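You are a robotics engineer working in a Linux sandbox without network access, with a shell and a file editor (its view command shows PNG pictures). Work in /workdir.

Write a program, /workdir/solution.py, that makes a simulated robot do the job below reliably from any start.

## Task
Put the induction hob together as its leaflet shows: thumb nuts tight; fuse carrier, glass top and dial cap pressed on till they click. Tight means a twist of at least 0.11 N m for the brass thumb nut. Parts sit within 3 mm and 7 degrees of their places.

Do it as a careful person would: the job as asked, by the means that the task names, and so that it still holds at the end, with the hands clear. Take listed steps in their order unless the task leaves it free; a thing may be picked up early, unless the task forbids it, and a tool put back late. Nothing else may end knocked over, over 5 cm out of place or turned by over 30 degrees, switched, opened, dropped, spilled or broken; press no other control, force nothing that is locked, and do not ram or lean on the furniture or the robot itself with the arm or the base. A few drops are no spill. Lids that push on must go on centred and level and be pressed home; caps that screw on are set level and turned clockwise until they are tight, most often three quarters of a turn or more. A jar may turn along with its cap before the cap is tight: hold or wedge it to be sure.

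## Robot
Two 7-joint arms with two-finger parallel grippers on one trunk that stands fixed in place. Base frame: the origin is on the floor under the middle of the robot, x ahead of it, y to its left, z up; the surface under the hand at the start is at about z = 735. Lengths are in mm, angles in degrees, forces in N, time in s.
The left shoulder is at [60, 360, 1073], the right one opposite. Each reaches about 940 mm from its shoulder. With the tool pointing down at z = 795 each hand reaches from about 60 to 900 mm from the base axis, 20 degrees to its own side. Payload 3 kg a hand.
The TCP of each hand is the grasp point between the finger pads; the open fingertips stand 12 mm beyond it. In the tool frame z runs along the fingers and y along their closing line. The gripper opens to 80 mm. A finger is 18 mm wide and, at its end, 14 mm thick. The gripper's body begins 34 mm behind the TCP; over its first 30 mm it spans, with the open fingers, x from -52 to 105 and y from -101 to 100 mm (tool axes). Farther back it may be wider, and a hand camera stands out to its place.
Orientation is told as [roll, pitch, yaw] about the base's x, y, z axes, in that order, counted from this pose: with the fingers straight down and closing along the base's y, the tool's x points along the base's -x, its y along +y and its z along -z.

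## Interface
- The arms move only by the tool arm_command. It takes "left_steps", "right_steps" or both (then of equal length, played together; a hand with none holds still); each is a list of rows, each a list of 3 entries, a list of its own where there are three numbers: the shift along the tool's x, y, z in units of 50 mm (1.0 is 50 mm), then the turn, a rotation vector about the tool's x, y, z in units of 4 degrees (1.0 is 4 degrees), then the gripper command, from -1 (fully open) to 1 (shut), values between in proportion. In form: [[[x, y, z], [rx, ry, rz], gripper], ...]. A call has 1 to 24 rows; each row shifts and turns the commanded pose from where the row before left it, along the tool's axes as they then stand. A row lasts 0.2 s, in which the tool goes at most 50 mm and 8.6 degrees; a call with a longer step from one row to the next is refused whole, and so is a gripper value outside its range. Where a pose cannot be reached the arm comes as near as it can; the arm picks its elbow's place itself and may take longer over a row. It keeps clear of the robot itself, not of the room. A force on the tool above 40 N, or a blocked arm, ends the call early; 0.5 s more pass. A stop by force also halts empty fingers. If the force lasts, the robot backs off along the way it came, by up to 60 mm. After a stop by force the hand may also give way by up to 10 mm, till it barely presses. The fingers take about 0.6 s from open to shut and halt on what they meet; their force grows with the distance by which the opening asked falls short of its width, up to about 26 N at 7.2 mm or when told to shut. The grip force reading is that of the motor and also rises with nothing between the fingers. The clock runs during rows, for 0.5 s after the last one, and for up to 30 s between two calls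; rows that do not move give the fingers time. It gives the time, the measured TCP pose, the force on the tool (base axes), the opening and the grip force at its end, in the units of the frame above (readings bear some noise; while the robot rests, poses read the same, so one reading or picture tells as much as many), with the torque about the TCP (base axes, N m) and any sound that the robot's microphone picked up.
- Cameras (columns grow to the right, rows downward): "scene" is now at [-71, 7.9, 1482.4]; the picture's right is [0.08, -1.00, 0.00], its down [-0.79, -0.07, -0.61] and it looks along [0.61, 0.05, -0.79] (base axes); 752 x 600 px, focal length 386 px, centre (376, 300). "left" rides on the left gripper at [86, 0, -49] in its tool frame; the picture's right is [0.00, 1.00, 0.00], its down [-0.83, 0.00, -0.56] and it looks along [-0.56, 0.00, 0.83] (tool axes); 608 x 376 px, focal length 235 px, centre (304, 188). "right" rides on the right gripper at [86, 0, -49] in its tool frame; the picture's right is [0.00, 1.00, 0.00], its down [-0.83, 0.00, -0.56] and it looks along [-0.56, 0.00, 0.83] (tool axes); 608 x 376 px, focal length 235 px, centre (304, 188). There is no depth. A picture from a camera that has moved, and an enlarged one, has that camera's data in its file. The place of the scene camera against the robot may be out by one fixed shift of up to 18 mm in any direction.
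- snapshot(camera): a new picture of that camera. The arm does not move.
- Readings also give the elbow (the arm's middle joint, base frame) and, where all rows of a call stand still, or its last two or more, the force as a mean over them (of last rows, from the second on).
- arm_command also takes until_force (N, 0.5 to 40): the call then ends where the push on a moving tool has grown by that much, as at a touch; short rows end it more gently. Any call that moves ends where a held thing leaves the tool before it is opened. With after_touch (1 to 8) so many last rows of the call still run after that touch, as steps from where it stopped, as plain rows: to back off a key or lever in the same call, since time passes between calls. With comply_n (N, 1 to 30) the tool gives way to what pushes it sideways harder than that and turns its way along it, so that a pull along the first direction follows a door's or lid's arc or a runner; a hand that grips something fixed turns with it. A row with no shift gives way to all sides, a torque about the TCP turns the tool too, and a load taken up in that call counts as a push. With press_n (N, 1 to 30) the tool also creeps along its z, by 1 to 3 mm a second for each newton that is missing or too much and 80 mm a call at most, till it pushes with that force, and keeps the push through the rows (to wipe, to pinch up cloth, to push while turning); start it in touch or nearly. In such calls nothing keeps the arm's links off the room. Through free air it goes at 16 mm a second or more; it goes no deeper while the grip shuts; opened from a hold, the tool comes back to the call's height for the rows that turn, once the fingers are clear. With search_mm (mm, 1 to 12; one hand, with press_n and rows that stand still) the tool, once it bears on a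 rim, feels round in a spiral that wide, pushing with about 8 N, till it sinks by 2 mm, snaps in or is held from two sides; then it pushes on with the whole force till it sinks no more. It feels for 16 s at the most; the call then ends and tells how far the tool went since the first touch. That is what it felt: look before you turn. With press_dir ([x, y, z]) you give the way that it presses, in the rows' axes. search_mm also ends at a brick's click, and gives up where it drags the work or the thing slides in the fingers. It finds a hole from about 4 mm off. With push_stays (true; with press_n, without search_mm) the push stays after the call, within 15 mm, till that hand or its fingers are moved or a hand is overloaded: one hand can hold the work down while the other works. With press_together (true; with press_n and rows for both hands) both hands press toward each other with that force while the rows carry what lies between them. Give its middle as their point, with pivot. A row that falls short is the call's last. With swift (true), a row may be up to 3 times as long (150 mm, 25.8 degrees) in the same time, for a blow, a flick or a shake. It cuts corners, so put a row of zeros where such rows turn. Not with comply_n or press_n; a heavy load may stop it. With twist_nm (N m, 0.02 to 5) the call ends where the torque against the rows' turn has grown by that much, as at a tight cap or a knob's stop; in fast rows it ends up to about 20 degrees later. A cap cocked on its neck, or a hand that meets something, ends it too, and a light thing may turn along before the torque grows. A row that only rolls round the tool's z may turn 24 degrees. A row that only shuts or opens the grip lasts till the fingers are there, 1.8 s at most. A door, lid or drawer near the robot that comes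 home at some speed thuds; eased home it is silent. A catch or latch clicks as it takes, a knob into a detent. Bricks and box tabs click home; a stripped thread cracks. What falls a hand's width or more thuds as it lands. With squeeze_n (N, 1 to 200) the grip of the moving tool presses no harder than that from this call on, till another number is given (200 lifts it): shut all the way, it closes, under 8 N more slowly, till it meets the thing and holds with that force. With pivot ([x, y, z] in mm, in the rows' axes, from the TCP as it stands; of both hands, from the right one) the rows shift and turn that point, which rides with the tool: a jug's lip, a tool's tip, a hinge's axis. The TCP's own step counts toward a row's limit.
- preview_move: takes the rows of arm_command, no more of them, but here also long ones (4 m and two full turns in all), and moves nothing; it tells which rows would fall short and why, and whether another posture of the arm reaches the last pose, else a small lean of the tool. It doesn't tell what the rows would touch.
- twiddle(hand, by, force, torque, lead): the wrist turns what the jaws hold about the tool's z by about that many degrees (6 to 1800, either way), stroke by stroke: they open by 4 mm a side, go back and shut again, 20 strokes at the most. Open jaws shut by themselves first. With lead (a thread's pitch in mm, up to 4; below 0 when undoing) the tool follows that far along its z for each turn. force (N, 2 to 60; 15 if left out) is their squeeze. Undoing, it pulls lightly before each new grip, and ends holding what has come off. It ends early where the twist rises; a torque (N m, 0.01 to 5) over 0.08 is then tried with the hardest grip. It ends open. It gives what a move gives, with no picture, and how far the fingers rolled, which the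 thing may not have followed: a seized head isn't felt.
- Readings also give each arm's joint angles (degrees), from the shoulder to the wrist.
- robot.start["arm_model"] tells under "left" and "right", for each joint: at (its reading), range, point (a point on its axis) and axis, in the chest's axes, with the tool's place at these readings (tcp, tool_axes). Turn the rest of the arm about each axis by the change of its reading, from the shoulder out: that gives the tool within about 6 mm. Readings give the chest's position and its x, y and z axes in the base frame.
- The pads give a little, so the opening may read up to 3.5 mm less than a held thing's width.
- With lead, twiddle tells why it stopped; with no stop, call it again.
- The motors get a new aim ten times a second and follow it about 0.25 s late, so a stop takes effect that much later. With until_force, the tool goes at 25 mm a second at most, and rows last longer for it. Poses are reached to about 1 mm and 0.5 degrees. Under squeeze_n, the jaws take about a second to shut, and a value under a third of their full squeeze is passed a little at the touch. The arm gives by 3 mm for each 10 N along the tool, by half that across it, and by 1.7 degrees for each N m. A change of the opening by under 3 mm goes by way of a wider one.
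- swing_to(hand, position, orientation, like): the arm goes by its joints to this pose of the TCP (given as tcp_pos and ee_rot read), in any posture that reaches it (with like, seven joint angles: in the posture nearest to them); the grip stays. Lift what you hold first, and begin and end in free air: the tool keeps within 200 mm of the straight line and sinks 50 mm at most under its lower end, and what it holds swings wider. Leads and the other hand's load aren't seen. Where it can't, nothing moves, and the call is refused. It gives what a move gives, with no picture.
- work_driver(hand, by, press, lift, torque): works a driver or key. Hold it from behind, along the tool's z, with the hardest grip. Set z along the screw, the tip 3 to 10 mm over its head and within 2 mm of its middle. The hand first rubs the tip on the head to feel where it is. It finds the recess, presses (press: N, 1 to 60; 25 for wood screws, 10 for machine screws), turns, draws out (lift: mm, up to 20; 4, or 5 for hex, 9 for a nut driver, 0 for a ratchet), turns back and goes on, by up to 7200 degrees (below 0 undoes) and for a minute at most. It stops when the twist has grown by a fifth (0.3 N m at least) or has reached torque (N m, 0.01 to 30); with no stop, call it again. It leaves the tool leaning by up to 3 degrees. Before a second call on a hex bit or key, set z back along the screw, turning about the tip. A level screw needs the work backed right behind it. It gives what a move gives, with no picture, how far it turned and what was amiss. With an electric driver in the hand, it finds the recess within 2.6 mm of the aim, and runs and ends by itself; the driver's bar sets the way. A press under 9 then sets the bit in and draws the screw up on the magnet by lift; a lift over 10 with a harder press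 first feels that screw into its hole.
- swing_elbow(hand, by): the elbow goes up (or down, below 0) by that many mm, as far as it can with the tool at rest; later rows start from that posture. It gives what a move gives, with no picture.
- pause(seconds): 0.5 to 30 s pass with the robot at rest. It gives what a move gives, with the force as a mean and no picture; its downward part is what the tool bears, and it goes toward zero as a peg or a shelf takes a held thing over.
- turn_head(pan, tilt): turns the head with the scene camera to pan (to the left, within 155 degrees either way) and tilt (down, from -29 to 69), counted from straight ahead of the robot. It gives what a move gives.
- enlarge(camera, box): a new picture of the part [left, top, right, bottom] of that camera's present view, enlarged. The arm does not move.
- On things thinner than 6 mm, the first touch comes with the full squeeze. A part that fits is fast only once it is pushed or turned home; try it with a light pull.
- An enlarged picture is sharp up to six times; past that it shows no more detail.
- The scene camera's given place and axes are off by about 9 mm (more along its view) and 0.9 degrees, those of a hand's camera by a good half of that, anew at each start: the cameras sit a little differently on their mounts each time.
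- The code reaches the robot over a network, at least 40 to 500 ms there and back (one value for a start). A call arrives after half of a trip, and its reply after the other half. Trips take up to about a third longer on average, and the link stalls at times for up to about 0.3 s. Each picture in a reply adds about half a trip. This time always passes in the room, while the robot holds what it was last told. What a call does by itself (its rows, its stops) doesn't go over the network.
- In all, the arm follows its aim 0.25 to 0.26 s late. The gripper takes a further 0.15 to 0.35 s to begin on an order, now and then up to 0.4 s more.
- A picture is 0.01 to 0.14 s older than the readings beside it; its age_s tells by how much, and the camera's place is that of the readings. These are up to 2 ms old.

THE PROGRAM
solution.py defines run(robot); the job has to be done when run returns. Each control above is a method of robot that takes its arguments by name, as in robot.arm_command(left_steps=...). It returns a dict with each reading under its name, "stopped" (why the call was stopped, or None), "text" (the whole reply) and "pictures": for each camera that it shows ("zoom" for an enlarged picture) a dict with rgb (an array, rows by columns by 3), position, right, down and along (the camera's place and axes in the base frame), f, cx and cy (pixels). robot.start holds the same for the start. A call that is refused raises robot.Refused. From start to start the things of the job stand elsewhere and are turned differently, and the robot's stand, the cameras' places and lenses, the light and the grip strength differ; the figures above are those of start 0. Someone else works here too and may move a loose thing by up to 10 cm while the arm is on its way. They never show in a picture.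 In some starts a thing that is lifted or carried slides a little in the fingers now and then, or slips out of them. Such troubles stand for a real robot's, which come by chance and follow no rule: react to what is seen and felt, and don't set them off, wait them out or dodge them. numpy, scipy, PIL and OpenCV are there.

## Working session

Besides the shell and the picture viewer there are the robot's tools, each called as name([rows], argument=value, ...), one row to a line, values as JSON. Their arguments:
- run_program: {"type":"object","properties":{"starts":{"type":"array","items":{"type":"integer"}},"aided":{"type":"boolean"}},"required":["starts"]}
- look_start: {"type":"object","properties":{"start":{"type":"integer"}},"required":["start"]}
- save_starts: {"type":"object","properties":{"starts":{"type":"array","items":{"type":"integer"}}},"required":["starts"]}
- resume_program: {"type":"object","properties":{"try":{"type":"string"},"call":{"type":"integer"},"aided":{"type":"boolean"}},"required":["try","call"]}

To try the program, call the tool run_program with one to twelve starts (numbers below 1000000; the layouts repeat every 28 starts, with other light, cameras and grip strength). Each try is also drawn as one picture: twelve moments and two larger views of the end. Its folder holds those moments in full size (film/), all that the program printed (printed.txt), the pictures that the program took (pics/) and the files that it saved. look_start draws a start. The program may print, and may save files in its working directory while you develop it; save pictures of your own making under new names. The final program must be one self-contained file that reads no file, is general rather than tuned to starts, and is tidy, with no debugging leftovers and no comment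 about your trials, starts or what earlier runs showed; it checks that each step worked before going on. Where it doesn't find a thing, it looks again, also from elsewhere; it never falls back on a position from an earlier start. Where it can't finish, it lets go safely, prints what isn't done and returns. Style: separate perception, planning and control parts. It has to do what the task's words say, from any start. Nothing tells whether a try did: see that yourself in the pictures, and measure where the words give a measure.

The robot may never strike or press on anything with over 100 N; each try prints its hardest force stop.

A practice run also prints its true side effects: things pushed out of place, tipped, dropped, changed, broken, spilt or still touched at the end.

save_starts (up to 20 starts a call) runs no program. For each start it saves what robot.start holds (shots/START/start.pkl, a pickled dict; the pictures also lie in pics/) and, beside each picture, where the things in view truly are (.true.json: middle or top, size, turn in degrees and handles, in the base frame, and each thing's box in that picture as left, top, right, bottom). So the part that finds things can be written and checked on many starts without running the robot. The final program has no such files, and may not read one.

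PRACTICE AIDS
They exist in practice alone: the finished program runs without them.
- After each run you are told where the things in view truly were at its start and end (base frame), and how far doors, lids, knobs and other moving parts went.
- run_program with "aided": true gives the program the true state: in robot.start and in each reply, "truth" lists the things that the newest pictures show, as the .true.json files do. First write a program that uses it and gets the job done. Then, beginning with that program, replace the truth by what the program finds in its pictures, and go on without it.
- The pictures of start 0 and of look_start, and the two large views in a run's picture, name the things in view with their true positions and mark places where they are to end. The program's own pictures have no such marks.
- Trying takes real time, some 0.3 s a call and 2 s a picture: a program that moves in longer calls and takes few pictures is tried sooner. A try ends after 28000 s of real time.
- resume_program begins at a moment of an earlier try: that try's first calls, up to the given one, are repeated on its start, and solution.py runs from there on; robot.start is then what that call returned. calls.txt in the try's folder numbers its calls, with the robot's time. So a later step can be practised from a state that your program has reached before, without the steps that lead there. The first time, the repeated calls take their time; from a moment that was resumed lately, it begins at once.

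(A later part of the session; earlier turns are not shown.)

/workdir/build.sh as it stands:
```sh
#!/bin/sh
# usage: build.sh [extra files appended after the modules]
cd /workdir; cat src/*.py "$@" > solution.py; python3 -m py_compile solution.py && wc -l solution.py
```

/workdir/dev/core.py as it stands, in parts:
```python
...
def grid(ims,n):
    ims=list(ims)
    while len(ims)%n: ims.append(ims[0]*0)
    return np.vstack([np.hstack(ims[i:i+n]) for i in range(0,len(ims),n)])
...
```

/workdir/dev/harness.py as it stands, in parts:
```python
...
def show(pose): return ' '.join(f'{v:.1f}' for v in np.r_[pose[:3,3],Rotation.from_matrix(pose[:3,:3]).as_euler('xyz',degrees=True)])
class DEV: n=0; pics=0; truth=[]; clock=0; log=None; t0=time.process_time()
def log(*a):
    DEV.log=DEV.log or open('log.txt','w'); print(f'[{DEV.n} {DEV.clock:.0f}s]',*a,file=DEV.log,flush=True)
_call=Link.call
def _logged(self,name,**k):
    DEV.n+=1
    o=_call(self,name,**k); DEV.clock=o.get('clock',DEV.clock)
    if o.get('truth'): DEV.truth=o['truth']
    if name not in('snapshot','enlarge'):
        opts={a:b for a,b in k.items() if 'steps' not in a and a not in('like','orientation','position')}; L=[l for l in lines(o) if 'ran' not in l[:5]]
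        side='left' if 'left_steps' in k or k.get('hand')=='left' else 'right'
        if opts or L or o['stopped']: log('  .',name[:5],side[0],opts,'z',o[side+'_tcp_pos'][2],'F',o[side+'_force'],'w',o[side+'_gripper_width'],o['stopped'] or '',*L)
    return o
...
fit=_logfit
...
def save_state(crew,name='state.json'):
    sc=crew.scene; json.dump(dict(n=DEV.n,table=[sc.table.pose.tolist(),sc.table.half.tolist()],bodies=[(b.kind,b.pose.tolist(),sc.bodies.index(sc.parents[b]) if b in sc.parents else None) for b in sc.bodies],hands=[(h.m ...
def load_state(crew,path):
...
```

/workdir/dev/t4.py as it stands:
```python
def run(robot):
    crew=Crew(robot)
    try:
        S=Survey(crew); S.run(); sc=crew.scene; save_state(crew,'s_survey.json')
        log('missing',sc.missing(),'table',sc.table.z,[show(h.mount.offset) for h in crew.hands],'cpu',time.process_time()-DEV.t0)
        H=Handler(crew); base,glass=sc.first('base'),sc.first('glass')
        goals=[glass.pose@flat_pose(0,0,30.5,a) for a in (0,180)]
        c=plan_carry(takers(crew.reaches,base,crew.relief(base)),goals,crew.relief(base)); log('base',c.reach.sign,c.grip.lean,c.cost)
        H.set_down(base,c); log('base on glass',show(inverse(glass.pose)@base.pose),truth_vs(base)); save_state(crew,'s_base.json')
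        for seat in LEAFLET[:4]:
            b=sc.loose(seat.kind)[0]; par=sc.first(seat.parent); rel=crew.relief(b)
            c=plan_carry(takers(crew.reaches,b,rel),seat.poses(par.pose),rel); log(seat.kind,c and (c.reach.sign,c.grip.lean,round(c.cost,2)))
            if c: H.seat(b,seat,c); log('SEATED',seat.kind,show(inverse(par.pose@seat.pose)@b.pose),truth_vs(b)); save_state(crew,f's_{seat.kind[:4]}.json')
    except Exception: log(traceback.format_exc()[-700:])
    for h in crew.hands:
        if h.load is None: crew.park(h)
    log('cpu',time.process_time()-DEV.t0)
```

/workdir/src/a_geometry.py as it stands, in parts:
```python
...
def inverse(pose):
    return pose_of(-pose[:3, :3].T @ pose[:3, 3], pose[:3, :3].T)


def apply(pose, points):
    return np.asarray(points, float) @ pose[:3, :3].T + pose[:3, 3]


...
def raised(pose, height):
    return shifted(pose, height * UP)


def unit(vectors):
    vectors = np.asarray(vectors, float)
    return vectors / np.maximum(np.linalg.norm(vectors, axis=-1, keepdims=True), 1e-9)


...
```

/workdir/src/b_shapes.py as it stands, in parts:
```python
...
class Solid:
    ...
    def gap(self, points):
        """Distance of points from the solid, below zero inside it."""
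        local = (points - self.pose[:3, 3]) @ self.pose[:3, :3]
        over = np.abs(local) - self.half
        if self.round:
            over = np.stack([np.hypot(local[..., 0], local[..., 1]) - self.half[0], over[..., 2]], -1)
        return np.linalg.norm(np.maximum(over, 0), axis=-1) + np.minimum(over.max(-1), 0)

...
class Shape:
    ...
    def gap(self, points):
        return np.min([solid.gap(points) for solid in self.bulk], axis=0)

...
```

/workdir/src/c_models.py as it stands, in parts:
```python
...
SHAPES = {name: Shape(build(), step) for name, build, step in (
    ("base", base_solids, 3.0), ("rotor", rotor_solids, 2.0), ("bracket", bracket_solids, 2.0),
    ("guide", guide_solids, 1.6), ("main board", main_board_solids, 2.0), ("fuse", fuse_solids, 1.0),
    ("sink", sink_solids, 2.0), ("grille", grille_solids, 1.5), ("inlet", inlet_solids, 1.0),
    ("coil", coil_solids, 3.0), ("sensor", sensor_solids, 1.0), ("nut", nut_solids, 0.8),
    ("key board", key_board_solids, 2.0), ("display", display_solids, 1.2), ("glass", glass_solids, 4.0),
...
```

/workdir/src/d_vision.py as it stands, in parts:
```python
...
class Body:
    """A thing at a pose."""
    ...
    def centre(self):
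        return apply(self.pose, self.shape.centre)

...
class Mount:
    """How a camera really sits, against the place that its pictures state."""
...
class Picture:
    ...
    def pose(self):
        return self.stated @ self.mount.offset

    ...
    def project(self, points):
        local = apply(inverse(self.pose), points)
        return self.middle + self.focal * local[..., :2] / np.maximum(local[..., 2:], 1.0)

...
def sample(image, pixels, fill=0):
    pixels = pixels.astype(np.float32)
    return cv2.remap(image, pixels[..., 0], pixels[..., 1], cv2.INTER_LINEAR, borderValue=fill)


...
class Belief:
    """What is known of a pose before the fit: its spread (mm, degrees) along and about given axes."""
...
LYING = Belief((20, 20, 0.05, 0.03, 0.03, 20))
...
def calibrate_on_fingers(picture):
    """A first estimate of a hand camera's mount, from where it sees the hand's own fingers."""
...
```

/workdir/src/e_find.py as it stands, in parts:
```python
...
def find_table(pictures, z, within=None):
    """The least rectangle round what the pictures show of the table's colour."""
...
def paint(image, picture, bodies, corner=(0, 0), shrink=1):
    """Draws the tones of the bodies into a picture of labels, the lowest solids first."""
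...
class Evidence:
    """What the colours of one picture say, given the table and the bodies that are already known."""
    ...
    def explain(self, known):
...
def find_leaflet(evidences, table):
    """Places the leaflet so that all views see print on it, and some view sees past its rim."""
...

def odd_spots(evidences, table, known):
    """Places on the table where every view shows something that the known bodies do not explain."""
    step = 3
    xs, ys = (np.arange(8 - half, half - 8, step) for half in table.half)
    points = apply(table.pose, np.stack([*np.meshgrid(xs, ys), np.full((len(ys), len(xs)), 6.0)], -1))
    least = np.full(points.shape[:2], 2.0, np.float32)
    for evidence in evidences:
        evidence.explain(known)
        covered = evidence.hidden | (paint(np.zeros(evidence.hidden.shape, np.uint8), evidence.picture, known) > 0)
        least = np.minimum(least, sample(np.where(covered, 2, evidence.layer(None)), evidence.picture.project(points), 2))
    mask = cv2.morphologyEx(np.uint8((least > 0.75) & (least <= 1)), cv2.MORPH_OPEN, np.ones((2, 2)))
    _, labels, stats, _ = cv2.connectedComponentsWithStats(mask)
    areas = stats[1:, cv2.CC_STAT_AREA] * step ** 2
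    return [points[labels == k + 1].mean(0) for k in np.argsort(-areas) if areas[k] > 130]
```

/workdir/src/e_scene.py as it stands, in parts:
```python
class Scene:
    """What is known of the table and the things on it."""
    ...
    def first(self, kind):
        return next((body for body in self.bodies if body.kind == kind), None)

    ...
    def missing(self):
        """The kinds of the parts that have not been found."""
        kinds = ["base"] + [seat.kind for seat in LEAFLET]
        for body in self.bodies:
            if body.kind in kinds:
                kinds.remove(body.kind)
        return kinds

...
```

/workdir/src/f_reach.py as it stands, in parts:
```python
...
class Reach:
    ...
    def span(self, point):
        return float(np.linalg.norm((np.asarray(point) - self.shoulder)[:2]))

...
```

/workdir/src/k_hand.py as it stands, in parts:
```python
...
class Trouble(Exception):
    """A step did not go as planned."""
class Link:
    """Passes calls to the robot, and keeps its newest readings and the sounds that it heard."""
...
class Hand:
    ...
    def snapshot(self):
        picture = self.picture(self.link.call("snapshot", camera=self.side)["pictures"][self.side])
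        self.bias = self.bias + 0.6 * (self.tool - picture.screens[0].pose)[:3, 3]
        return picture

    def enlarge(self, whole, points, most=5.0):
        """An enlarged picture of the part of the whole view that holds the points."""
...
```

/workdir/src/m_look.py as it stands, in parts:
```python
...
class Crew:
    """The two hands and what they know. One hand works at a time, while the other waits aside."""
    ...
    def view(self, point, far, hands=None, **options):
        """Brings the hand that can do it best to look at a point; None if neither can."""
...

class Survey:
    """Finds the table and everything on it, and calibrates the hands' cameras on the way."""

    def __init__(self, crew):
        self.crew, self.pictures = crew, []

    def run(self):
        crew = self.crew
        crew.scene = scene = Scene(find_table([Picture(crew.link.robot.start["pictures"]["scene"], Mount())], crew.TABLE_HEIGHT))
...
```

```bash
cd /workdir; df -h /workdir | tail -1; du -sh runs | tail -1; python3 - <<'E'
exec(open('dev/core.py').read())
ims=[cv2.imread(f'runs/018_start0/pics/{n}.png') for n in ('053_zoom','058_zoom','063_zoom','025_right')]
cv2.imwrite('tmp/a.jpg',grid(ims,2))
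E
```

```text
/dev/vda        252G  2.2G   79G   3% /
656M	runs
```

View /workdir/tmp/a.jpg

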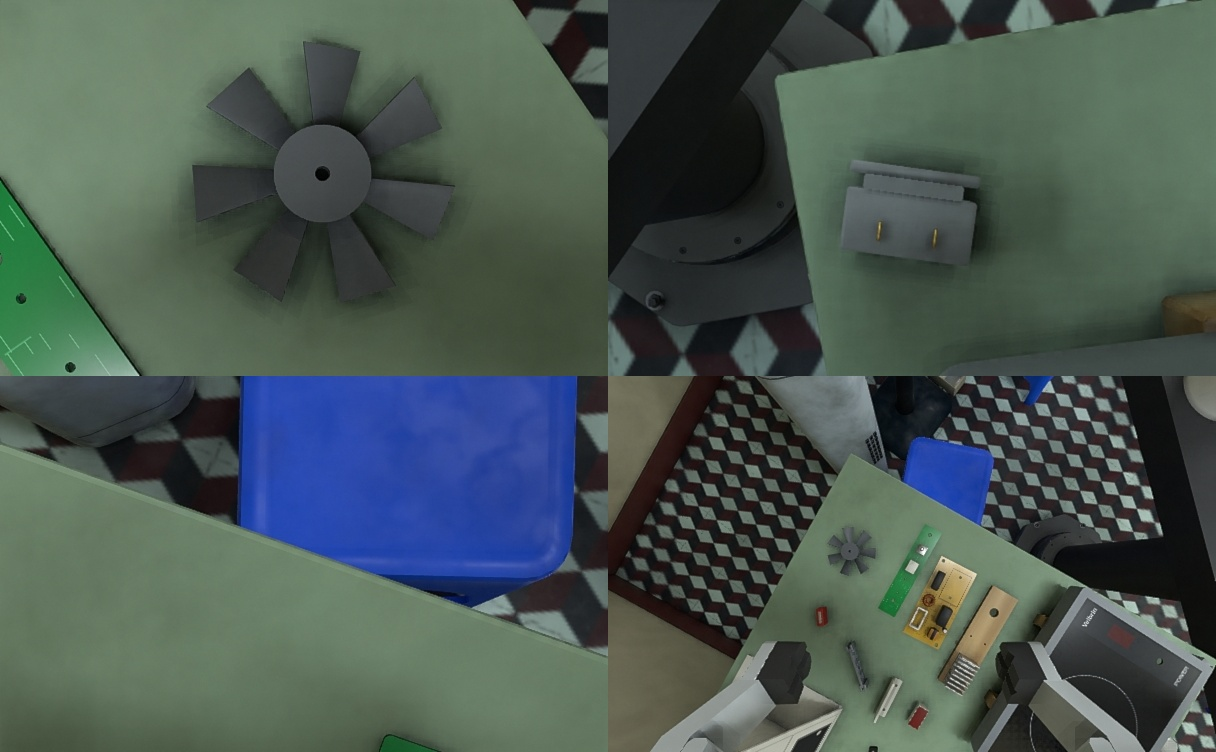

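```bash
cd /workdir; python3 - <<'E'
import re
s=open('src/m_look.py').read()
head=s[:s.index('class Survey:')]
new='''class Finder:
    """Looks for the things that are missing or have been moved."""

    def __init__(self, crew):
        self.crew, self.scene = crew, crew.scene

    def overview(self, **options):
        """Pictures of the whole table from high above."""
        crew, points, pictures = self.crew, [], []
        for point in self.scene.table.grid(330):
            reach = min(crew.reaches, key=lambda arm: arm.span(point))
            point = point - max(0.0, reach.span(point) - 800) * unit((point - reach.shoulder) * (1, 1, 0))
            if all(np.linalg.norm(point - other) > 130 for _, other in points):
                points.append((crew.reaches.index(reach), point))
        for side, point in sorted(points, key=lambda item: (item[0], item[1][0])):
            hand = crew.view(point, 400, [crew.hands[side]], **options)
            if hand:
                pictures.append(hand.snapshot())
        return pictures

    def search(self, pictures):
        """Adds the missing parts that the pictures show, with a close look wherever there is doubt."""
        scene = self.scene
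        evidences = [Evidence(picture, scene.table) for picture in pictures]
        merits = recognise(scene.missing(), evidences, scene.bodies, scene.floor, least=0.2)
        scene.bodies += [body for body in merits if merits[body] > 0.55]
        doubtful = [body.centre for body in merits if merits[body] <= 0.55]
        inspected = []
        for spot in (doubtful + odd_spots(evidences, scene.table, scene.bodies))[:16]:
            unexplained = min(body.shape.gap(apply(inverse(body.pose), spot)) for body in scene.bodies) > 5
            if scene.missing() and unexplained and all(np.linalg.norm(spot - other) > 25 for other in inspected):
                inspected.append(spot)
                self.inspect(spot)

    def inspect(self, spot):
        scene = self.scene
        hand = self.crew.view(spot, 190)
        if hand:
            evidence = Evidence(hand.pictures(spot[None], 60)[-1], scene.table)
            scene.bodies += recognise(scene.missing(), [evidence], scene.bodies, scene.floor, least=0.35)


class Survey:
    """Finds the table and everything on it, and calibrates the hands' cameras on the way."""

    def __init__(self, crew):
        self.crew, self.pictures = crew, []

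    def run(self):
        crew = self.crew
        crew.scene = scene = Scene(find_table([Picture(crew.link.robot.start["pictures"]["scene"], Mount())], crew.TABLE_HEIGHT))
        for hand in crew.hands:
            picture = hand.snapshot()
            calibrate_on_fingers(hand.enlarge(picture, picture.screens[0].cloud))
        self.pictures = Finder(crew).overview(lowest=scene.table.z + crew.TALLEST + 45)
        scene.table = find_table(self.pictures, scene.table.z, scene.table)
        evidences = [Evidence(picture, scene.table) for picture in self.pictures]
        for kind, height in (("glass", SHAPES["rest"].high[2]), ("base", 0)):
            found = recognise([kind], evidences, scene.bodies, lambda _: scene.table.z + height, least=0.2)
            if not found:
                raise Trouble(f"the {kind} is not to be seen")
            scene.bodies += found
        for evidence in evidences:
            evidence.explain(scene.bodies)
        leaflet = find_leaflet(evidences, scene.table)
        if leaflet:
            fit({leaflet: LYING}, self.pictures, scene.bodies, (6, 3, 1.5))
            scene.bodies.append(leaflet)
        crew.surveyed = True
        self.calibrate()
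        scene.bodies.append(Body("rest", raised(scene.first("glass").pose, -SHAPES["rest"].high[2])))
        scene.bodies += recognise(["coil", "main board", "key board", "rack"], evidences, scene.bodies, scene.floor)
        Finder(crew).search(self.pictures[:len(evidences)])

    def calibrate(self):
        """Each hand looks at the glass from several sides; that fixes its camera's mount and the table's height."""
        crew, scene = self.crew, self.crew.scene
        glass, base = scene.first("glass"), scene.first("base")
        for hand in crew.hands:
            for facing, far, along in ((90, 290, 0), (0, 200, 60), (-90, 290, -60), (-150, 220, 0)):
                if crew.view(apply(glass.pose, (along, 0, 30)), far, [hand], facing=-hand.reach.sign * facing):
                    self.pictures.append(hand.snapshot())
        fit(dict.fromkeys((glass, base), Belief((20, 20, 3, 0.1, 0.1, 5))), self.pictures, scene.bodies,
            (6, 3, 1.5, 0.8), [hand.mount for hand in crew.hands])
        scene.table.pose[2, 3] = glass.pose[2, 3] - SHAPES["rest"].high[2]
'''
open('src/m_look.py','w').write(head+new)
s=open('src/e_find.py').read()
a=s.index('def odd_spots')
s=s[:a]+'''def odd_spots(evidences, table, known, step=3):
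    """Places over the table where every view shows something that the known bodies do not explain."""
    xs, ys = (np.arange(8 - half, half - 8, step) for half in table.half)
    points = apply(table.pose, np.stack(np.meshgrid(ys, (5.0, 12.0, 20.0), xs), -1)[..., [2, 0, 1]])
    least = np.full(points.shape[:3], 2.0, np.float32)
    for evidence in evidences:
        evidence.explain(known)
        covered = evidence.hidden | (paint(np.zeros(evidence.hidden.shape, np.uint8), evidence.picture, known) > 0)
        layer = np.where(covered, 2, evidence.layer(None))
        least = np.minimum(least, [sample(layer, pixels, 2) for pixels in evidence.picture.project(points)])
    mask = cv2.morphologyEx(np.uint8(((least > 0.7) & (least <= 1)).any(0)), cv2.MORPH_OPEN, np.ones((2, 2)))
    _, labels, stats, _ = cv2.connectedComponentsWithStats(mask)
    areas = stats[1:, cv2.CC_STAT_AREA] * step ** 2
    return [points[0][labels == k + 1].mean(0) for k in np.argsort(-areas) if areas[k] > 130]
'''
open('src/e_find.py','w').write(s)
h=open('dev/harness.py').read()
h=h.replace("    if o.get('truth'): DEV.truth=o['truth']\n","""    if o.get('truth'):
        DEV.truth=o['truth']
        for t in o['truth']: DEV.seen[(t['name'],tuple(t['centre']))]=t
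    record(name,k,o)
""")
h=h.replace("class DEV: n=0;","class DEV: seen={}; rec=None; n=0;")
h=h.replace("_call=Link.call\n","""def record(name,k,o):
    DEV.rec=DEV.rec or open('replies.jsonl','w')
    r={a:b for a,b in o.items() if a not in('pictures','truth')}; r['pictures']={c:{a:b for a,b in p.items() if a!='rgb'} for c,p in o.get('pictures',{}).items()}
    print(json.dumps([name,k,r],default=lambda v:np.asarray(v).tolist()),file=DEV.rec,flush=True)
_recognise=recognise
def recognise(wanted,*a,**k):
    r=_recognise(wanted,*a,**k); log('  recognise',len(a[0]),'views:',', '.join(f'{b.kind} {m:.2f} @{b.centre[0]:.0f},{b.centre[1]:.0f}' for b,m in r.items())); return r
_call=Link.call
""")
h=h.replace("hands=[(h.mount","truth=list(DEV.seen.values()),start={k:crew.link.robot.start[k] for k in('arm_model','chest position') if k in crew.link.robot.start},hands=[(h.mount").replace("for h in crew.hands]),open(name,'w'))","for h in crew.hands]),open(name,'w'),default=lambda v:np.asarray(v).tolist())")
open('dev/harness.py','w').write(h)
open('dev/t5.py','w').write('''def run(robot):
    crew=Crew(robot); record('start',{},robot.start)
    try:
        S=Survey(crew); S.run(); sc=crew.scene; save_state(crew,'s_survey.json')
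        log('missing',sc.missing(),'table',sc.table.z,[show(h.mount.offset) for h in crew.hands],'cpu',time.process_time()-DEV.t0)
    except Exception: log(traceback.format_exc()[-700:])
''')
E
sed -i '/recognise.rated = rated/d' src/e_find.py; ./build.sh dev/harness.py dev/t5.py
python3 - <<'E'
exec(open('/workdir/dev/core.py').read())
import sv
E
python3 - <<'E'
import numpy as np
xs=np.arange(4);ys=np.arange(3)+10
p=np.stack(np.meshgrid(ys,(5.,12.),xs),-1)[...,[2,0,1]];print(p.shape,p[1,2,3])
E
```

```text
2024 solution.py
(2, 3, 4, 3) [ 3. 12. 12.]Traceback (most recent call last):
  File "<stdin>", line 2, in <module>
ModuleNotFoundError: No module named 'sv'
```

run_program(starts=[0,1,2,3,4,5,6,7,8,9,10,11], aided=true)

```text
start 0: the program ran to its end; ended at 159 s after 59 calls; force stops 0; side effects: none; picture: runs/019_start0/film.png
truly, at the start (base frame, mm): hob base middle [689.0, 343.0, 761.0], turned -135.0 degrees; hob fan rotor middle [759.0, -249.0, 743.0], turned 5.0 degrees; hob fan bracket middle [587.0, 443.0, 741.0], turned -133.0 degrees; air guide middle [765.0, 15.0, 748.0], turned -132.0 degrees; hob main board middle [635.0, -121.0, 746.0], turned -132.0 degrees; hob heat sink middle [634.0, 1.0, 753.0], turned -136.0 degrees; mains inlet middle [238.0, 104.0, 745.0], turned 27.0 degrees; vent grille middle [800.0, -57.0, 747.0], turned -177.0 degrees; hob coil middle [845.0, 197.0, 744.0], turned -134.0 degrees; green key board middle [670.0, -190.0, 752.0], turned -45.0 degrees; display module middle [724.0, 55.0, 744.0], turned 133.0 degrees; red fuse carrier middle [837.0, -155.0, 744.0], turned 79.0 degrees; brass thumb nut middle [430.0, 322.0, 741.0], turned -18.0 degrees; brass thumb nut middle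 [455.0, 365.0, 741.0], turned 101.0 degrees; hob glass top middle [458.0, 93.0, 778.0], turned -138.0 degrees; hob dial cap middle [322.0, 223.0, 743.0], turned -46.0 degrees
truly, at the end (base frame, mm): hob base middle [689.0, 343.0, 761.0], turned -135.0 degrees; hob fan rotor middle [759.0, -249.0, 743.0], turned 5.0 degrees; hob fan bracket middle [587.0, 443.0, 741.0], turned -133.0 degrees; air guide middle [765.0, 15.0, 748.0], turned -132.0 degrees; hob main board middle [635.0, -121.0, 746.0], turned -132.0 degrees; hob heat sink middle [634.0, 1.0, 753.0], turned -136.0 degrees; vent grille middle [800.0, -57.0, 747.0], turned -177.0 degrees; hob coil middle [845.0, 197.0, 744.0], turned -134.0 degrees; green key board middle [670.0, -190.0, 752.0], turned -45.0 degrees; red fuse carrier middle [837.0, -155.0, 744.0], turned 79.0 degrees; brass thumb nut middle [430.0, 322.0, 741.0], turned -18.0 degrees; brass thumb nut middle [455.0, 365.0, 741.0], turned 101.0 degrees; hob glass top middle [458.0, 93.0, 778.0], turned -138.0 degrees; hob dial cap middle [322.0, 223.0, 743.0], turned -46.0 degrees; glass rest middle [458.0, 93.0, 749.0], turned -138.0 degrees; hob parts rack middle [589.0, -43.0, 740.0], turned -136.0 degrees

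start 1: the program ran to its end; ended at 157 s after 61 calls; force stops 0; side effects: none; picture: runs/019_start1/film.png
truly, at the start (base frame, mm): hob base middle [830.0, 5.0, 761.0], turned -180.0 degrees; hob fan rotor middle [674.0, -265.0, 743.0], turned -172.0 degrees; hob fan bracket middle [875.0, 166.0, 741.0], turned -179.0 degrees; air guide middle [598.0, -485.0, 748.0], turned -139.0 degrees; hob main board middle [450.0, -275.0, 746.0], turned -180.0 degrees; hob heat sink middle [336.0, -242.0, 749.0], turned 95.0 degrees; mains inlet middle [358.0, 146.0, 745.0], turned 168.0 degrees; vent grille middle [527.0, -466.0, 747.0], turned 166.0 degrees; hob coil middle [838.0, -218.0, 744.0], turned -180.0 degrees; heat sensor middle [630.0, -364.0, 743.0], turned 156.0 degrees; green key board middle [438.0, -350.0, 752.0], turned -91.0 degrees; display module middle [508.0, -188.0, 748.0], turned 180.0 degrees; red fuse carrier middle [372.0, -170.0, 744.0], turned 123.0 degrees; brass thumb nut middle [691.0, -134.0, 741.0], turned 122.0 degrees; brass thumb nut middle [633.0, 140.0, 741.0], turned -76.0 degrees; brass thumb nut middle [547.0, 154.0, 741.0], turned 157.0 degrees
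truly, at the end (base frame, mm): hob base middle [830.0, 5.0, 761.0], turned -180.0 degrees; hob fan bracket middle [875.0, 166.0, 741.0], turned -179.0 degrees; air guide middle [598.0, -485.0, 748.0], turned -139.0 degrees; hob main board middle [450.0, -275.0, 746.0], turned -180.0 degrees; mains inlet middle [358.0, 146.0, 745.0], turned 168.0 degrees; vent grille middle [527.0, -466.0, 747.0], turned 166.0 degrees; hob coil middle [838.0, -218.0, 744.0], turned -180.0 degrees; heat sensor middle [630.0, -364.0, 743.0], turned 156.0 degrees; green key board middle [438.0, -350.0, 752.0], turned -91.0 degrees; display module middle [508.0, -188.0, 748.0], turned 180.0 degrees; brass thumb nut middle [691.0, -134.0, 741.0], turned 122.0 degrees; brass thumb nut middle [633.0, 140.0, 741.0], turned -76.0 degrees; brass thumb nut middle [547.0, 154.0, 741.0], turned 157.0 degrees; hob glass top middle [502.0, -20.0, 778.0], turned -180.0 degrees; hob dial cap middle [479.0, 143.0, 743.0], turned -165.0 degrees; glass rest middle [502.0, -20.0, 749.0], turned -180.0 degrees

start 2: the program ran to its end; ended at 173 s after 70 calls; force stops 0; side effects: none; picture: runs/019_start2/film.png
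truly, at the start (base frame, mm): hob base middle [834.0, -304.0, 761.0], turned -180.0 degrees; hob fan rotor middle [666.0, -530.0, 743.0], turned 175.0 degrees; hob fan bracket middle [789.0, -122.0, 741.0], turned 12.0 degrees; air guide middle [631.0, -636.0, 748.0], turned 14.0 degrees; hob main board middle [459.0, -580.0, 746.0], turned 173.0 degrees; hob heat sink middle [430.0, -774.0, 749.0], turned 178.0 degrees; mains inlet middle [548.0, -140.0, 745.0], turned -100.0 degrees; vent grille middle [619.0, -725.0, 747.0], turned 140.0 degrees; hob coil middle [833.0, -518.0, 744.0], turned -178.0 degrees; heat sensor middle [368.0, -485.0, 743.0], turned -114.0 degrees; green key board middle [465.0, -662.0, 752.0], turned -91.0 degrees; display module middle [339.0, -594.0, 744.0], turned 19.0 degrees; red fuse carrier middle [421.0, -146.0, 744.0], turned 63.0 degrees; brass thumb nut middle [486.0, -114.0, 741.0], turned -128.0 degrees; brass thumb nut middle [610.0, -154.0, 741.0], turned 44.0 degrees; hob glass top middle [502.0, -320.0, 778.0], turned -180.0 degrees
truly, at the end (base frame, mm): hob base middle [834.0, -304.0, 761.0], turned -180.0 degrees; hob fan rotor middle [666.0, -530.0, 743.0], turned 175.0 degrees; hob fan bracket middle [789.0, -122.0, 741.0], turned 12.0 degrees; air guide middle [631.0, -636.0, 748.0], turned 14.0 degrees; hob main board middle [459.0, -580.0, 746.0], turned 173.0 degrees; hob heat sink middle [430.0, -774.0, 749.0], turned 178.0 degrees; mains inlet middle [548.0, -140.0, 745.0], turned -100.0 degrees; vent grille middle [619.0, -725.0, 747.0], turned 140.0 degrees; heat sensor middle [368.0, -485.0, 743.0], turned -114.0 degrees; green key board middle [465.0, -662.0, 752.0], turned -91.0 degrees; display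 module middle [339.0, -594.0, 744.0], turned 19.0 degrees; red fuse carrier middle [421.0, -146.0, 744.0], turned 63.0 degrees; brass thumb nut middle [486.0, -114.0, 741.0], turned -128.0 degrees; brass thumb nut middle [610.0, -154.0, 741.0], turned 44.0 degrees; hob glass top middle [502.0, -320.0, 778.0], turned -180.0 degrees; hob dial cap middle [485.0, -156.0, 743.0], turned -180.0 degrees

start 3: the program ran to its end; ended at 195 s after 82 calls; force stops 0; side effects: none; picture: runs/019_start3/film.png
truly, at the start (base frame, mm): hob base middle [823.0, 0.0, 761.0], turned 178.0 degrees; hob fan rotor middle [659.0, -238.0, 743.0], turned -176.0 degrees; hob fan bracket middle [841.0, 156.0, 741.0], turned 177.0 degrees; air guide middle [575.0, -386.0, 748.0], turned -6.0 degrees; hob main board middle [450.0, -277.0, 746.0], turned -179.0 degrees; hob heat sink middle [605.0, -180.0, 756.0], turned 124.0 degrees; mains inlet middle [450.0, 155.0, 745.0], turned 93.0 degrees; vent grille middle [594.0, -337.0, 747.0], turned 97.0 degrees; hob coil middle [838.0, -218.0, 744.0], turned -180.0 degrees; heat sensor middle [337.0, -228.0, 743.0], turned -89.0 degrees; green key board middle [416.0, -436.0, 752.0], turned -59.0 degrees; display module middle [338.0, -302.0, 744.0], turned 32.0 degrees; red fuse carrier middle [397.0, 164.0, 744.0], turned -18.0 degrees; brass thumb nut middle [659.0, 141.0, 741.0], turned 82.0 degrees; brass thumb nut middle [328.0, 92.0, 741.0], turned 152.0 degrees; hob glass top middle [502.0, -20.0, 778.0], turned -180.0 degrees
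truly, at the end (base frame, mm): hob base middle [823.0, 1.0, 761.0], turned 177.0 degrees; hob fan rotor middle [739.0, -295.0, 744.0], turned -139.0 degrees; hob fan bracket middle [841.0, 156.0, 741.0], turned 177.0 degrees; air guide middle [575.0, -386.0, 748.0], turned -6.0 degrees; hob main board middle [451.0, -284.0, 746.0], turned 178.0 degrees; hob heat sink middle [748.0, -122.0, 756.0], turned 177.0 degrees; mains inlet middle [450.0, 155.0, 745.0], turned 93.0 degrees; vent grille middle [594.0, -337.0, 747.0], turned 97.0 degrees; hob coil middle [838.0, -218.0, 744.0], turned -180.0 degrees; heat sensor middle [337.0, -228.0, 743.0], turned -89.0 degrees; green key board middle [416.0, -436.0, 752.0], turned -59.0 degrees; display module middle [338.0, -302.0, 744.0], turned 32.0 degrees; red fuse carrier middle [397.0, 164.0, 744.0], turned -18.0 degrees; brass thumb nut middle [659.0, 141.0, 741.0], turned 82.0 degrees; brass thumb nut middle [328.0, 92.0, 741.0], turned 152.0 degrees; hob glass top middle [502.0, -20.0, 778.0], turned -180.0 degrees

start 4: the program ran to its end; ended at 237 s after 88 calls; force stops 0; side effects: none; picture: runs/019_start4/film.png
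truly, at the start (base frame, mm): hob base middle [724.0, 306.0, 761.0], turned -134.0 degrees; hob fan rotor middle [767.0, 42.0, 743.0], turned -135.0 degrees; hob fan bracket middle [633.0, 431.0, 741.0], turned -136.0 degrees; air guide middle [786.0, -49.0, 748.0], turned -136.0 degrees; hob main board middle [652.0, -172.0, 746.0], turned -129.0 degrees; hob heat sink middle [677.0, -16.0, 753.0], turned -135.0 degrees; mains inlet middle [312.0, 97.0, 745.0], turned -116.0 degrees; vent grille middle [815.0, -156.0, 747.0], turned -158.0 degrees; hob coil middle [888.0, 155.0, 744.0], turned -135.0 degrees; heat sensor middle [594.0, -99.0, 744.0], turned -135.0 degrees; green key board middle [714.0, -231.0, 752.0], turned 141.0 degrees; display module middle [873.0, -288.0, 744.0], turned -43.0 degrees; red fuse carrier middle [556.0, -221.0, 744.0], turned 148.0 degrees; brass thumb nut middle [562.0, 193.0, 741.0], turned -93.0 degrees; brass thumb nut middle [484.0, 268.0, 741.0], turned 76.0 degrees; hob glass top middle [493.0, 33.0, 778.0], turned -137.0 degrees
truly, at the end (base frame, mm): hob base middle [724.0, 306.0, 761.0], turned -134.0 degrees; hob fan rotor middle [767.0, 42.0, 743.0], turned -135.0 degrees; hob fan bracket middle [633.0, 431.0, 741.0], turned -136.0 degrees; air guide middle [786.0, -49.0, 748.0], turned -136.0 degrees; hob main board middle [652.0, -172.0, 746.0], turned -129.0 degrees; hob heat sink middle [677.0, -16.0, 753.0], turned -135.0 degrees; mains inlet middle [312.0, 97.0, 745.0], turned -116.0 degrees; vent grille middle [815.0, -156.0, 747.0], turned -158.0 degrees; hob coil middle [888.0, 155.0, 744.0], turned -135.0 degrees; heat sensor middle [594.0, -99.0, 744.0], turned -135.0 degrees; green key board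 middle [714.0, -231.0, 752.0], turned 141.0 degrees; display module middle [873.0, -288.0, 744.0], turned -43.0 degrees; red fuse carrier middle [556.0, -221.0, 744.0], turned 148.0 degrees; brass thumb nut middle [484.0, 268.0, 741.0], turned 76.0 degrees; hob glass top middle [493.0, 33.0, 778.0], turned -137.0 degrees; hob dial cap middle [388.0, 191.0, 743.0], turned -118.0 degrees

start 5: the program ran to its end; ended at 226 s after 82 calls; force stops 0; side effects: none; picture: runs/019_start5/film.png
truly, at the start (base frame, mm): hob base middle [742.0, 314.0, 761.0], turned -135.0 degrees; hob fan rotor middle [773.0, 33.0, 743.0], turned -122.0 degrees; hob fan bracket middle [651.0, 429.0, 741.0], turned -136.0 degrees; air guide middle [917.0, -190.0, 748.0], turned -55.0 degrees; hob main board middle [651.0, -155.0, 746.0], turned -133.0 degrees; hob heat sink middle [744.0, -339.0, 749.0], turned 1.0 degrees; mains inlet middle [331.0, 116.0, 745.0], turned -30.0 degrees; vent grille middle [861.0, -114.0, 747.0], turned 58.0 degrees; hob coil middle [888.0, 155.0, 744.0], turned -135.0 degrees; heat sensor middle [594.0, -99.0, 744.0], turned -135.0 degrees; green key board middle [746.0, -199.0, 752.0], turned -44.0 degrees; display module middle [747.0, -84.0, 744.0], turned 84.0 degrees; red fuse carrier middle [798.0, -246.0, 744.0], turned -14.0 degrees; brass thumb nut middle [489.0, 252.0, 741.0], turned -159.0 degrees; brass thumb nut middle [378.0, -29.0, 741.0], turned 77.0 degrees; hob glass top middle [511.0, 58.0, 778.0], turned -135.0 degrees
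truly, at the end (base frame, mm): hob base middle [742.0, 314.0, 761.0], turned -135.0 degrees; hob fan rotor middle [773.0, 33.0, 743.0], turned -122.0 degrees; hob fan bracket middle [651.0, 429.0, 741.0], turned -136.0 degrees; air guide middle [917.0, -190.0, 748.0], turned -55.0 degrees; hob main board middle [651.0, -155.0, 746.0], turned -133.0 degrees; hob heat sink middle [744.0, -339.0, 749.0], turned 1.0 degrees; mains inlet middle [331.0, 116.0, 745.0], turned -30.0 degrees; vent grille middle [861.0, -114.0, 747.0], turned 58.0 degrees; hob coil middle [888.0, 155.0, 744.0], turned -135.0 degrees; heat sensor middle [594.0, -99.0, 744.0], turned -135.0 degrees; green key board middle [746.0, -199.0, 752.0], turned -44.0 degrees; display module middle [747.0, -84.0, 744.0], turned 84.0 degrees; red fuse carrier middle [798.0, -246.0, 744.0], turned -14.0 degrees; brass thumb nut middle [489.0, 252.0, 741.0], turned -159.0 degrees; brass thumb nut middle [378.0, -29.0, 741.0], turned 77.0 degrees; hob glass top middle [511.0, 58.0, 778.0], turned -135.0 degrees

start 6: the program did not end by itself; ended at 108 s after 38 calls; force stops 0; side effects: none; picture: runs/019_start6/film.png
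truly, at the start (base frame, mm): hob base middle [689.0, 343.0, 761.0], turned -135.0 degrees; hob fan rotor middle [725.0, 82.0, 743.0], turned -136.0 degrees; hob fan bracket middle [589.0, 457.0, 741.0], turned -140.0 degrees; air guide middle [865.0, -129.0, 748.0], turned -127.0 degrees; hob main board middle [666.0, -82.0, 746.0], turned 44.0 degrees; hob heat sink middle [691.0, -273.0, 749.0], turned 123.0 degrees; mains inlet middle [307.0, 184.0, 745.0], turned -80.0 degrees; vent grille middle [768.0, -18.0, 747.0], turned -146.0 degrees; hob coil middle [859.0, 195.0, 744.0], turned -131.0 degrees; heat sensor middle [481.0, -113.0, 743.0], turned 81.0 degrees; green key board middle [754.0, -225.0, 752.0], turned -139.0 degrees; display module middle [818.0, -96.0, 744.0], turned -92.0 degrees; red fuse carrier middle [622.0, -203.0, 744.0], turned 165.0 degrees; brass thumb nut middle [421.0, 281.0, 741.0], turned -15.0 degrees; brass thumb nut middle [266.0, 94.0, 741.0], turned -35.0 degrees; hob glass top middle [459.0, 93.0, 778.0], turned -134.0 degrees
truly, at the end (base frame, mm): hob base middle [689.0, 343.0, 761.0], turned -135.0 degrees; hob fan rotor middle [725.0, 82.0, 743.0], turned -136.0 degrees; hob fan bracket middle [589.0, 457.0, 741.0], turned -140.0 degrees; air guide middle [865.0, -129.0, 748.0], turned -127.0 degrees; hob main board middle [666.0, -82.0, 746.0], turned 44.0 degrees; hob heat sink middle [691.0, -273.0, 749.0], turned 123.0 degrees; mains inlet middle [307.0, 184.0, 745.0], turned -80.0 degrees; vent grille middle [768.0, -18.0, 747.0], turned -146.0 degrees; hob coil middle [859.0, 195.0, 744.0], turned -131.0 degrees; heat sensor middle [481.0, -113.0, 743.0], turned 81.0 degrees; green key board middle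 [754.0, -225.0, 752.0], turned -139.0 degrees; display module middle [818.0, -96.0, 744.0], turned -92.0 degrees; red fuse carrier middle [622.0, -203.0, 744.0], turned 165.0 degrees; brass thumb nut middle [421.0, 281.0, 741.0], turned -15.0 degrees; brass thumb nut middle [266.0, 94.0, 741.0], turned -35.0 degrees; hob glass top middle [459.0, 93.0, 778.0], turned -134.0 degrees

start 7: the program ran to its end; ended at 203 s after 76 calls; force stops 0; side effects: none; picture: runs/019_start7/film.png
truly, at the start (base frame, mm): hob base middle [684.0, 351.0, 761.0], turned -130.0 degrees; hob fan rotor middle [733.0, 89.0, 743.0], turned -144.0 degrees; hob fan bracket middle [599.0, 511.0, 741.0], turned -138.0 degrees; air guide middle [756.0, 4.0, 748.0], turned -134.0 degrees; hob main board middle [619.0, -124.0, 746.0], turned -135.0 degrees; hob heat sink middle [844.0, -155.0, 749.0], turned -103.0 degrees; mains inlet middle [362.0, 227.0, 745.0], turned -49.0 degrees; vent grille middle [781.0, -79.0, 747.0], turned -43.0 degrees; hob coil middle [859.0, 202.0, 744.0], turned -134.0 degrees; heat sensor middle [684.0, -283.0, 743.0], turned 34.0 degrees; green key board middle [737.0, -239.0, 752.0], turned -149.0 degrees; display module middle [523.0, -182.0, 744.0], turned 152.0 degrees; red fuse carrier middle [479.0, -119.0, 744.0], turned 94.0 degrees; brass thumb nut middle [439.0, 317.0, 741.0], turned 63.0 degrees; brass thumb nut middle [482.0, 267.0, 741.0], turned 39.0 degrees; brass thumb nut middle [260.0, 162.0, 741.0], turned 10.0 degrees
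truly, at the end (base frame, mm): hob base middle [684.0, 351.0, 761.0], turned -130.0 degrees; hob fan rotor middle [733.0, 89.0, 743.0], turned -144.0 degrees; hob fan bracket middle [599.0, 511.0, 741.0], turned -138.0 degrees; air guide middle [756.0, 4.0, 748.0], turned -134.0 degrees; hob main board middle [619.0, -124.0, 746.0], turned -135.0 degrees; hob heat sink middle [844.0, -155.0, 749.0], turned -103.0 degrees; mains inlet middle [362.0, 227.0, 745.0], turned -49.0 degrees; vent grille middle [781.0, -79.0, 747.0], turned -43.0 degrees; hob coil middle [859.0, 202.0, 744.0], turned -134.0 degrees; heat sensor middle [684.0, -283.0, 743.0], turned 34.0 degrees; green key board middle [737.0, -239.0, 752.0], turned -149.0 degrees; display module middle [523.0, -182.0, 744.0], turned 152.0 degrees; red fuse carrier middle [479.0, -119.0, 744.0], turned 94.0 degrees; brass thumb nut middle [439.0, 317.0, 741.0], turned 63.0 degrees; brass thumb nut middle [260.0, 162.0, 741.0], turned 10.0 degrees; hob glass top middle [461.0, 99.0, 778.0], turned -137.0 degrees

start 8: the program did not end by itself; ended at 86 s after 43 calls; force stops 0; side effects: none; picture: runs/019_start8/film.png
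truly, at the start (base frame, mm): hob base middle [771.0, 421.0, 761.0], turned -133.0 degrees; hob fan rotor middle [798.0, 144.0, 743.0], turned -129.0 degrees; hob fan bracket middle [635.0, 499.0, 741.0], turned -132.0 degrees; air guide middle [845.0, 48.0, 748.0], turned 153.0 degrees; hob main board middle [733.0, -55.0, 746.0], turned -127.0 degrees; hob heat sink middle [712.0, 90.0, 753.0], turned -135.0 degrees; mains inlet middle [364.0, 215.0, 745.0], turned -7.0 degrees; vent grille middle [864.0, -52.0, 747.0], turned -74.0 degrees; hob coil middle [928.0, 263.0, 744.0], turned -134.0 degrees; green key board middle [810.0, -180.0, 752.0], turned 178.0 degrees; display module middle [668.0, 46.0, 748.0], turned -135.0 degrees; red fuse carrier middle [583.0, -63.0, 744.0], turned 134.0 degrees; brass thumb nut middle [366.0, 118.0, 741.0], turned 167.0 degrees; brass thumb nut middle [535.0, 416.0, 741.0], turned 166.0 degrees; hob glass top middle [540.0, 149.0, 778.0], turned -136.0 degrees; hob dial cap middle [469.0, 332.0, 743.0], turned -13.0 degrees
truly, at the end (base frame, mm): hob base middle [771.0, 421.0, 761.0], turned -133.0 degrees; hob fan rotor middle [798.0, 144.0, 743.0], turned -129.0 degrees; hob fan bracket middle [635.0, 499.0, 741.0], turned -132.0 degrees; air guide middle [845.0, 48.0, 748.0], turned 153.0 degrees; hob main board middle [733.0, -55.0, 746.0], turned -127.0 degrees; hob heat sink middle [712.0, 90.0, 753.0], turned -135.0 degrees; mains inlet middle [364.0, 215.0, 745.0], turned -7.0 degrees; vent grille middle [864.0, -52.0, 747.0], turned -74.0 degrees; hob coil middle [928.0, 263.0, 744.0], turned -134.0 degrees; green key board middle [810.0, -180.0, 752.0], turned 178.0 degrees; display module middle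 [668.0, 46.0, 748.0], turned -135.0 degrees; red fuse carrier middle [583.0, -63.0, 744.0], turned 134.0 degrees; brass thumb nut middle [366.0, 118.0, 741.0], turned 167.0 degrees; brass thumb nut middle [535.0, 416.0, 741.0], turned 166.0 degrees; hob glass top middle [540.0, 149.0, 778.0], turned -136.0 degrees; hob dial cap middle [469.0, 332.0, 743.0], turned -13.0 degrees

start 9: the program ran to its end; ended at 140 s after 42 calls; force stops 0; side effects: none; picture: runs/019_start9/film.png
truly, at the start (base frame, mm): hob base middle [812.0, -44.0, 761.0], turned -180.0 degrees; hob fan rotor middle [661.0, -264.0, 743.0], turned 174.0 degrees; hob fan bracket middle [777.0, 109.0, 741.0], turned 179.0 degrees; air guide middle [617.0, -349.0, 748.0], turned -20.0 degrees; hob main board middle [417.0, -335.0, 746.0], turned -178.0 degrees; hob heat sink middle [514.0, -251.0, 753.0], turned 174.0 degrees; mains inlet middle [280.0, -270.0, 745.0], turned 108.0 degrees; vent grille middle [552.0, -540.0, 747.0], turned -83.0 degrees; hob coil middle [846.0, -264.0, 744.0], turned 176.0 degrees; heat sensor middle [498.0, -480.0, 743.0], turned -39.0 degrees; green key board middle [372.0, -490.0, 752.0], turned -154.0 degrees; red fuse carrier middle [573.0, -470.0, 744.0], turned 171.0 degrees; brass thumb nut middle [887.0, 131.0, 741.0], turned 100.0 degrees; brass thumb nut middle [640.0, 111.0, 741.0], turned 131.0 degrees; hob glass top middle [452.0, -70.0, 778.0], turned -180.0 degrees; hob dial cap middle [578.0, 104.0, 743.0], turned 3.0 degrees
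truly, at the end (base frame, mm): hob base middle [812.0, -44.0, 761.0], turned -180.0 degrees; hob fan rotor middle [661.0, -264.0, 743.0], turned 174.0 degrees; hob fan bracket middle [777.0, 109.0, 741.0], turned 179.0 degrees; air guide middle [617.0, -349.0, 748.0], turned -20.0 degrees; hob main board middle [417.0, -335.0, 746.0], turned -178.0 degrees; hob heat sink middle [514.0, -251.0, 753.0], turned 174.0 degrees; mains inlet middle [280.0, -270.0, 745.0], turned 108.0 degrees; vent grille middle [552.0, -540.0, 747.0], turned -83.0 degrees; hob coil middle [846.0, -264.0, 744.0], turned 176.0 degrees; heat sensor middle [498.0, -480.0, 743.0], turned -39.0 degrees; green key board middle [372.0, -490.0, 752.0], turned -154.0 degrees; red fuse carrier middle [573.0, -470.0, 744.0], turned 171.0 degrees; brass thumb nut middle [887.0, 131.0, 741.0], turned 100.0 degrees; brass thumb nut middle [640.0, 111.0, 741.0], turned 131.0 degrees; hob glass top middle [452.0, -70.0, 778.0], turned -180.0 degrees; hob dial cap middle [578.0, 104.0, 743.0], turned 3.0 degrees

start 10: the program ran to its end; ended at 157 s after 65 calls; force stops 0; side effects: none; picture: runs/019_start10/film.png
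truly, at the start (base frame, mm): hob base middle [725.0, 449.0, 761.0], turned -135.0 degrees; hob fan rotor middle [770.0, 168.0, 743.0], turned -132.0 degrees; hob fan bracket middle [591.0, 539.0, 741.0], turned -133.0 degrees; air guide middle [812.0, 34.0, 748.0], turned 54.0 degrees; hob main board middle [654.0, -18.0, 746.0], turned -135.0 degrees; hob heat sink middle [728.0, 80.0, 749.0], turned -154.0 degrees; vent grille middle [879.0, -22.0, 747.0], turned 117.0 degrees; hob coil middle [906.0, 304.0, 744.0], turned -138.0 degrees; heat sensor middle [723.0, -112.0, 743.0], turned -158.0 degrees; green key board middle [801.0, -78.0, 752.0], turned -143.0 degrees; display module middle [633.0, 81.0, 748.0], turned -135.0 degrees; red fuse carrier middle [547.0, -29.0, 744.0], turned -144.0 degrees; brass thumb nut middle [276.0, 224.0, 741.0], turned -125.0 degrees; brass thumb nut middle [325.0, 254.0, 741.0], turned -44.0 degrees; brass thumb nut middle [478.0, 454.0, 741.0], turned 38.0 degrees; hob glass top middle [500.0, 186.0, 778.0], turned -136.0 degrees
truly, at the end (base frame, mm): hob base middle [725.0, 449.0, 761.0], turned -135.0 degrees; hob fan rotor middle [770.0, 168.0, 743.0], turned -132.0 degrees; hob fan bracket middle [591.0, 539.0, 741.0], turned -133.0 degrees; air guide middle [812.0, 34.0, 748.0], turned 54.0 degrees; hob main board middle [654.0, -18.0, 746.0], turned -135.0 degrees; hob heat sink middle [728.0, 80.0, 749.0], turned -154.0 degrees; mains inlet middle [393.0, 106.0, 745.0], turned 160.0 degrees; vent grille middle [879.0, -22.0, 747.0], turned 117.0 degrees; hob coil middle [906.0, 304.0, 744.0], turned -138.0 degrees; heat sensor middle [723.0, -112.0, 743.0], turned -158.0 degrees; green key board middle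 [801.0, -78.0, 752.0], turned -143.0 degrees; display module middle [633.0, 81.0, 748.0], turned -135.0 degrees; red fuse carrier middle [547.0, -29.0, 744.0], turned -144.0 degrees; brass thumb nut middle [276.0, 224.0, 741.0], turned -125.0 degrees; brass thumb nut middle [325.0, 254.0, 741.0], turned -44.0 degrees; brass thumb nut middle [478.0, 454.0, 741.0], turned 38.0 degrees

start 11: the program ran to its end; ended at 146 s after 50 calls; force stops 0; side effects: none; picture: runs/019_start11/film.png
truly, at the start (base frame, mm): hob base middle [742.0, 313.0, 761.0], turned -136.0 degrees; hob fan rotor middle [802.0, 56.0, 743.0], turned -106.0 degrees; hob fan bracket middle [655.0, 465.0, 741.0], turned 31.0 degrees; air guide middle [801.0, -91.0, 748.0], turned -124.0 degrees; hob main board middle [668.0, -186.0, 746.0], turned -142.0 degrees; hob heat sink middle [877.0, -114.0, 749.0], turned -54.0 degrees; mains inlet middle [308.0, 117.0, 745.0], turned -132.0 degrees; vent grille middle [838.0, -184.0, 747.0], turned 25.0 degrees; hob coil middle [920.0, 186.0, 744.0], turned -136.0 degrees; heat sensor middle [526.0, -204.0, 743.0], turned -165.0 degrees; green key board middle [786.0, -272.0, 752.0], turned -108.0 degrees; display module middle [684.0, -299.0, 744.0], turned 118.0 degrees; red fuse carrier middle [546.0, -153.0, 744.0], turned -151.0 degrees; brass thumb nut middle [584.0, 398.0, 741.0], turned 86.0 degrees; brass thumb nut middle [554.0, 328.0, 741.0], turned 170.0 degrees; brass thumb nut middle [465.0, 236.0, 741.0], turned -51.0 degrees
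truly, at the end (base frame, mm): hob base middle [742.0, 313.0, 761.0], turned -136.0 degrees; hob fan rotor middle [802.0, 56.0, 743.0], turned -106.0 degrees; hob fan bracket middle [655.0, 465.0, 741.0], turned 31.0 degrees; air guide middle [801.0, -91.0, 748.0], turned -124.0 degrees; hob main board middle [668.0, -186.0, 746.0], turned -142.0 degrees; hob heat sink middle [877.0, -114.0, 749.0], turned -54.0 degrees; mains inlet middle [308.0, 117.0, 745.0], turned -132.0 degrees; vent grille middle [838.0, -184.0, 747.0], turned 25.0 degrees; hob coil middle [920.0, 186.0, 744.0], turned -136.0 degrees; heat sensor middle [526.0, -204.0, 743.0], turned -165.0 degrees; green key board middle [786.0, -272.0, 752.0], turned -108.0 degrees; display module middle [684.0, -299.0, 744.0], turned 118.0 degrees; red fuse carrier middle [546.0, -153.0, 744.0], turned -151.0 degrees; brass thumb nut middle [584.0, 398.0, 741.0], turned 86.0 degrees; brass thumb nut middle [554.0, 328.0, 741.0], turned 170.0 degrees; brass thumb nut middle [465.0, 236.0, 741.0], turned -51.0 degrees
```

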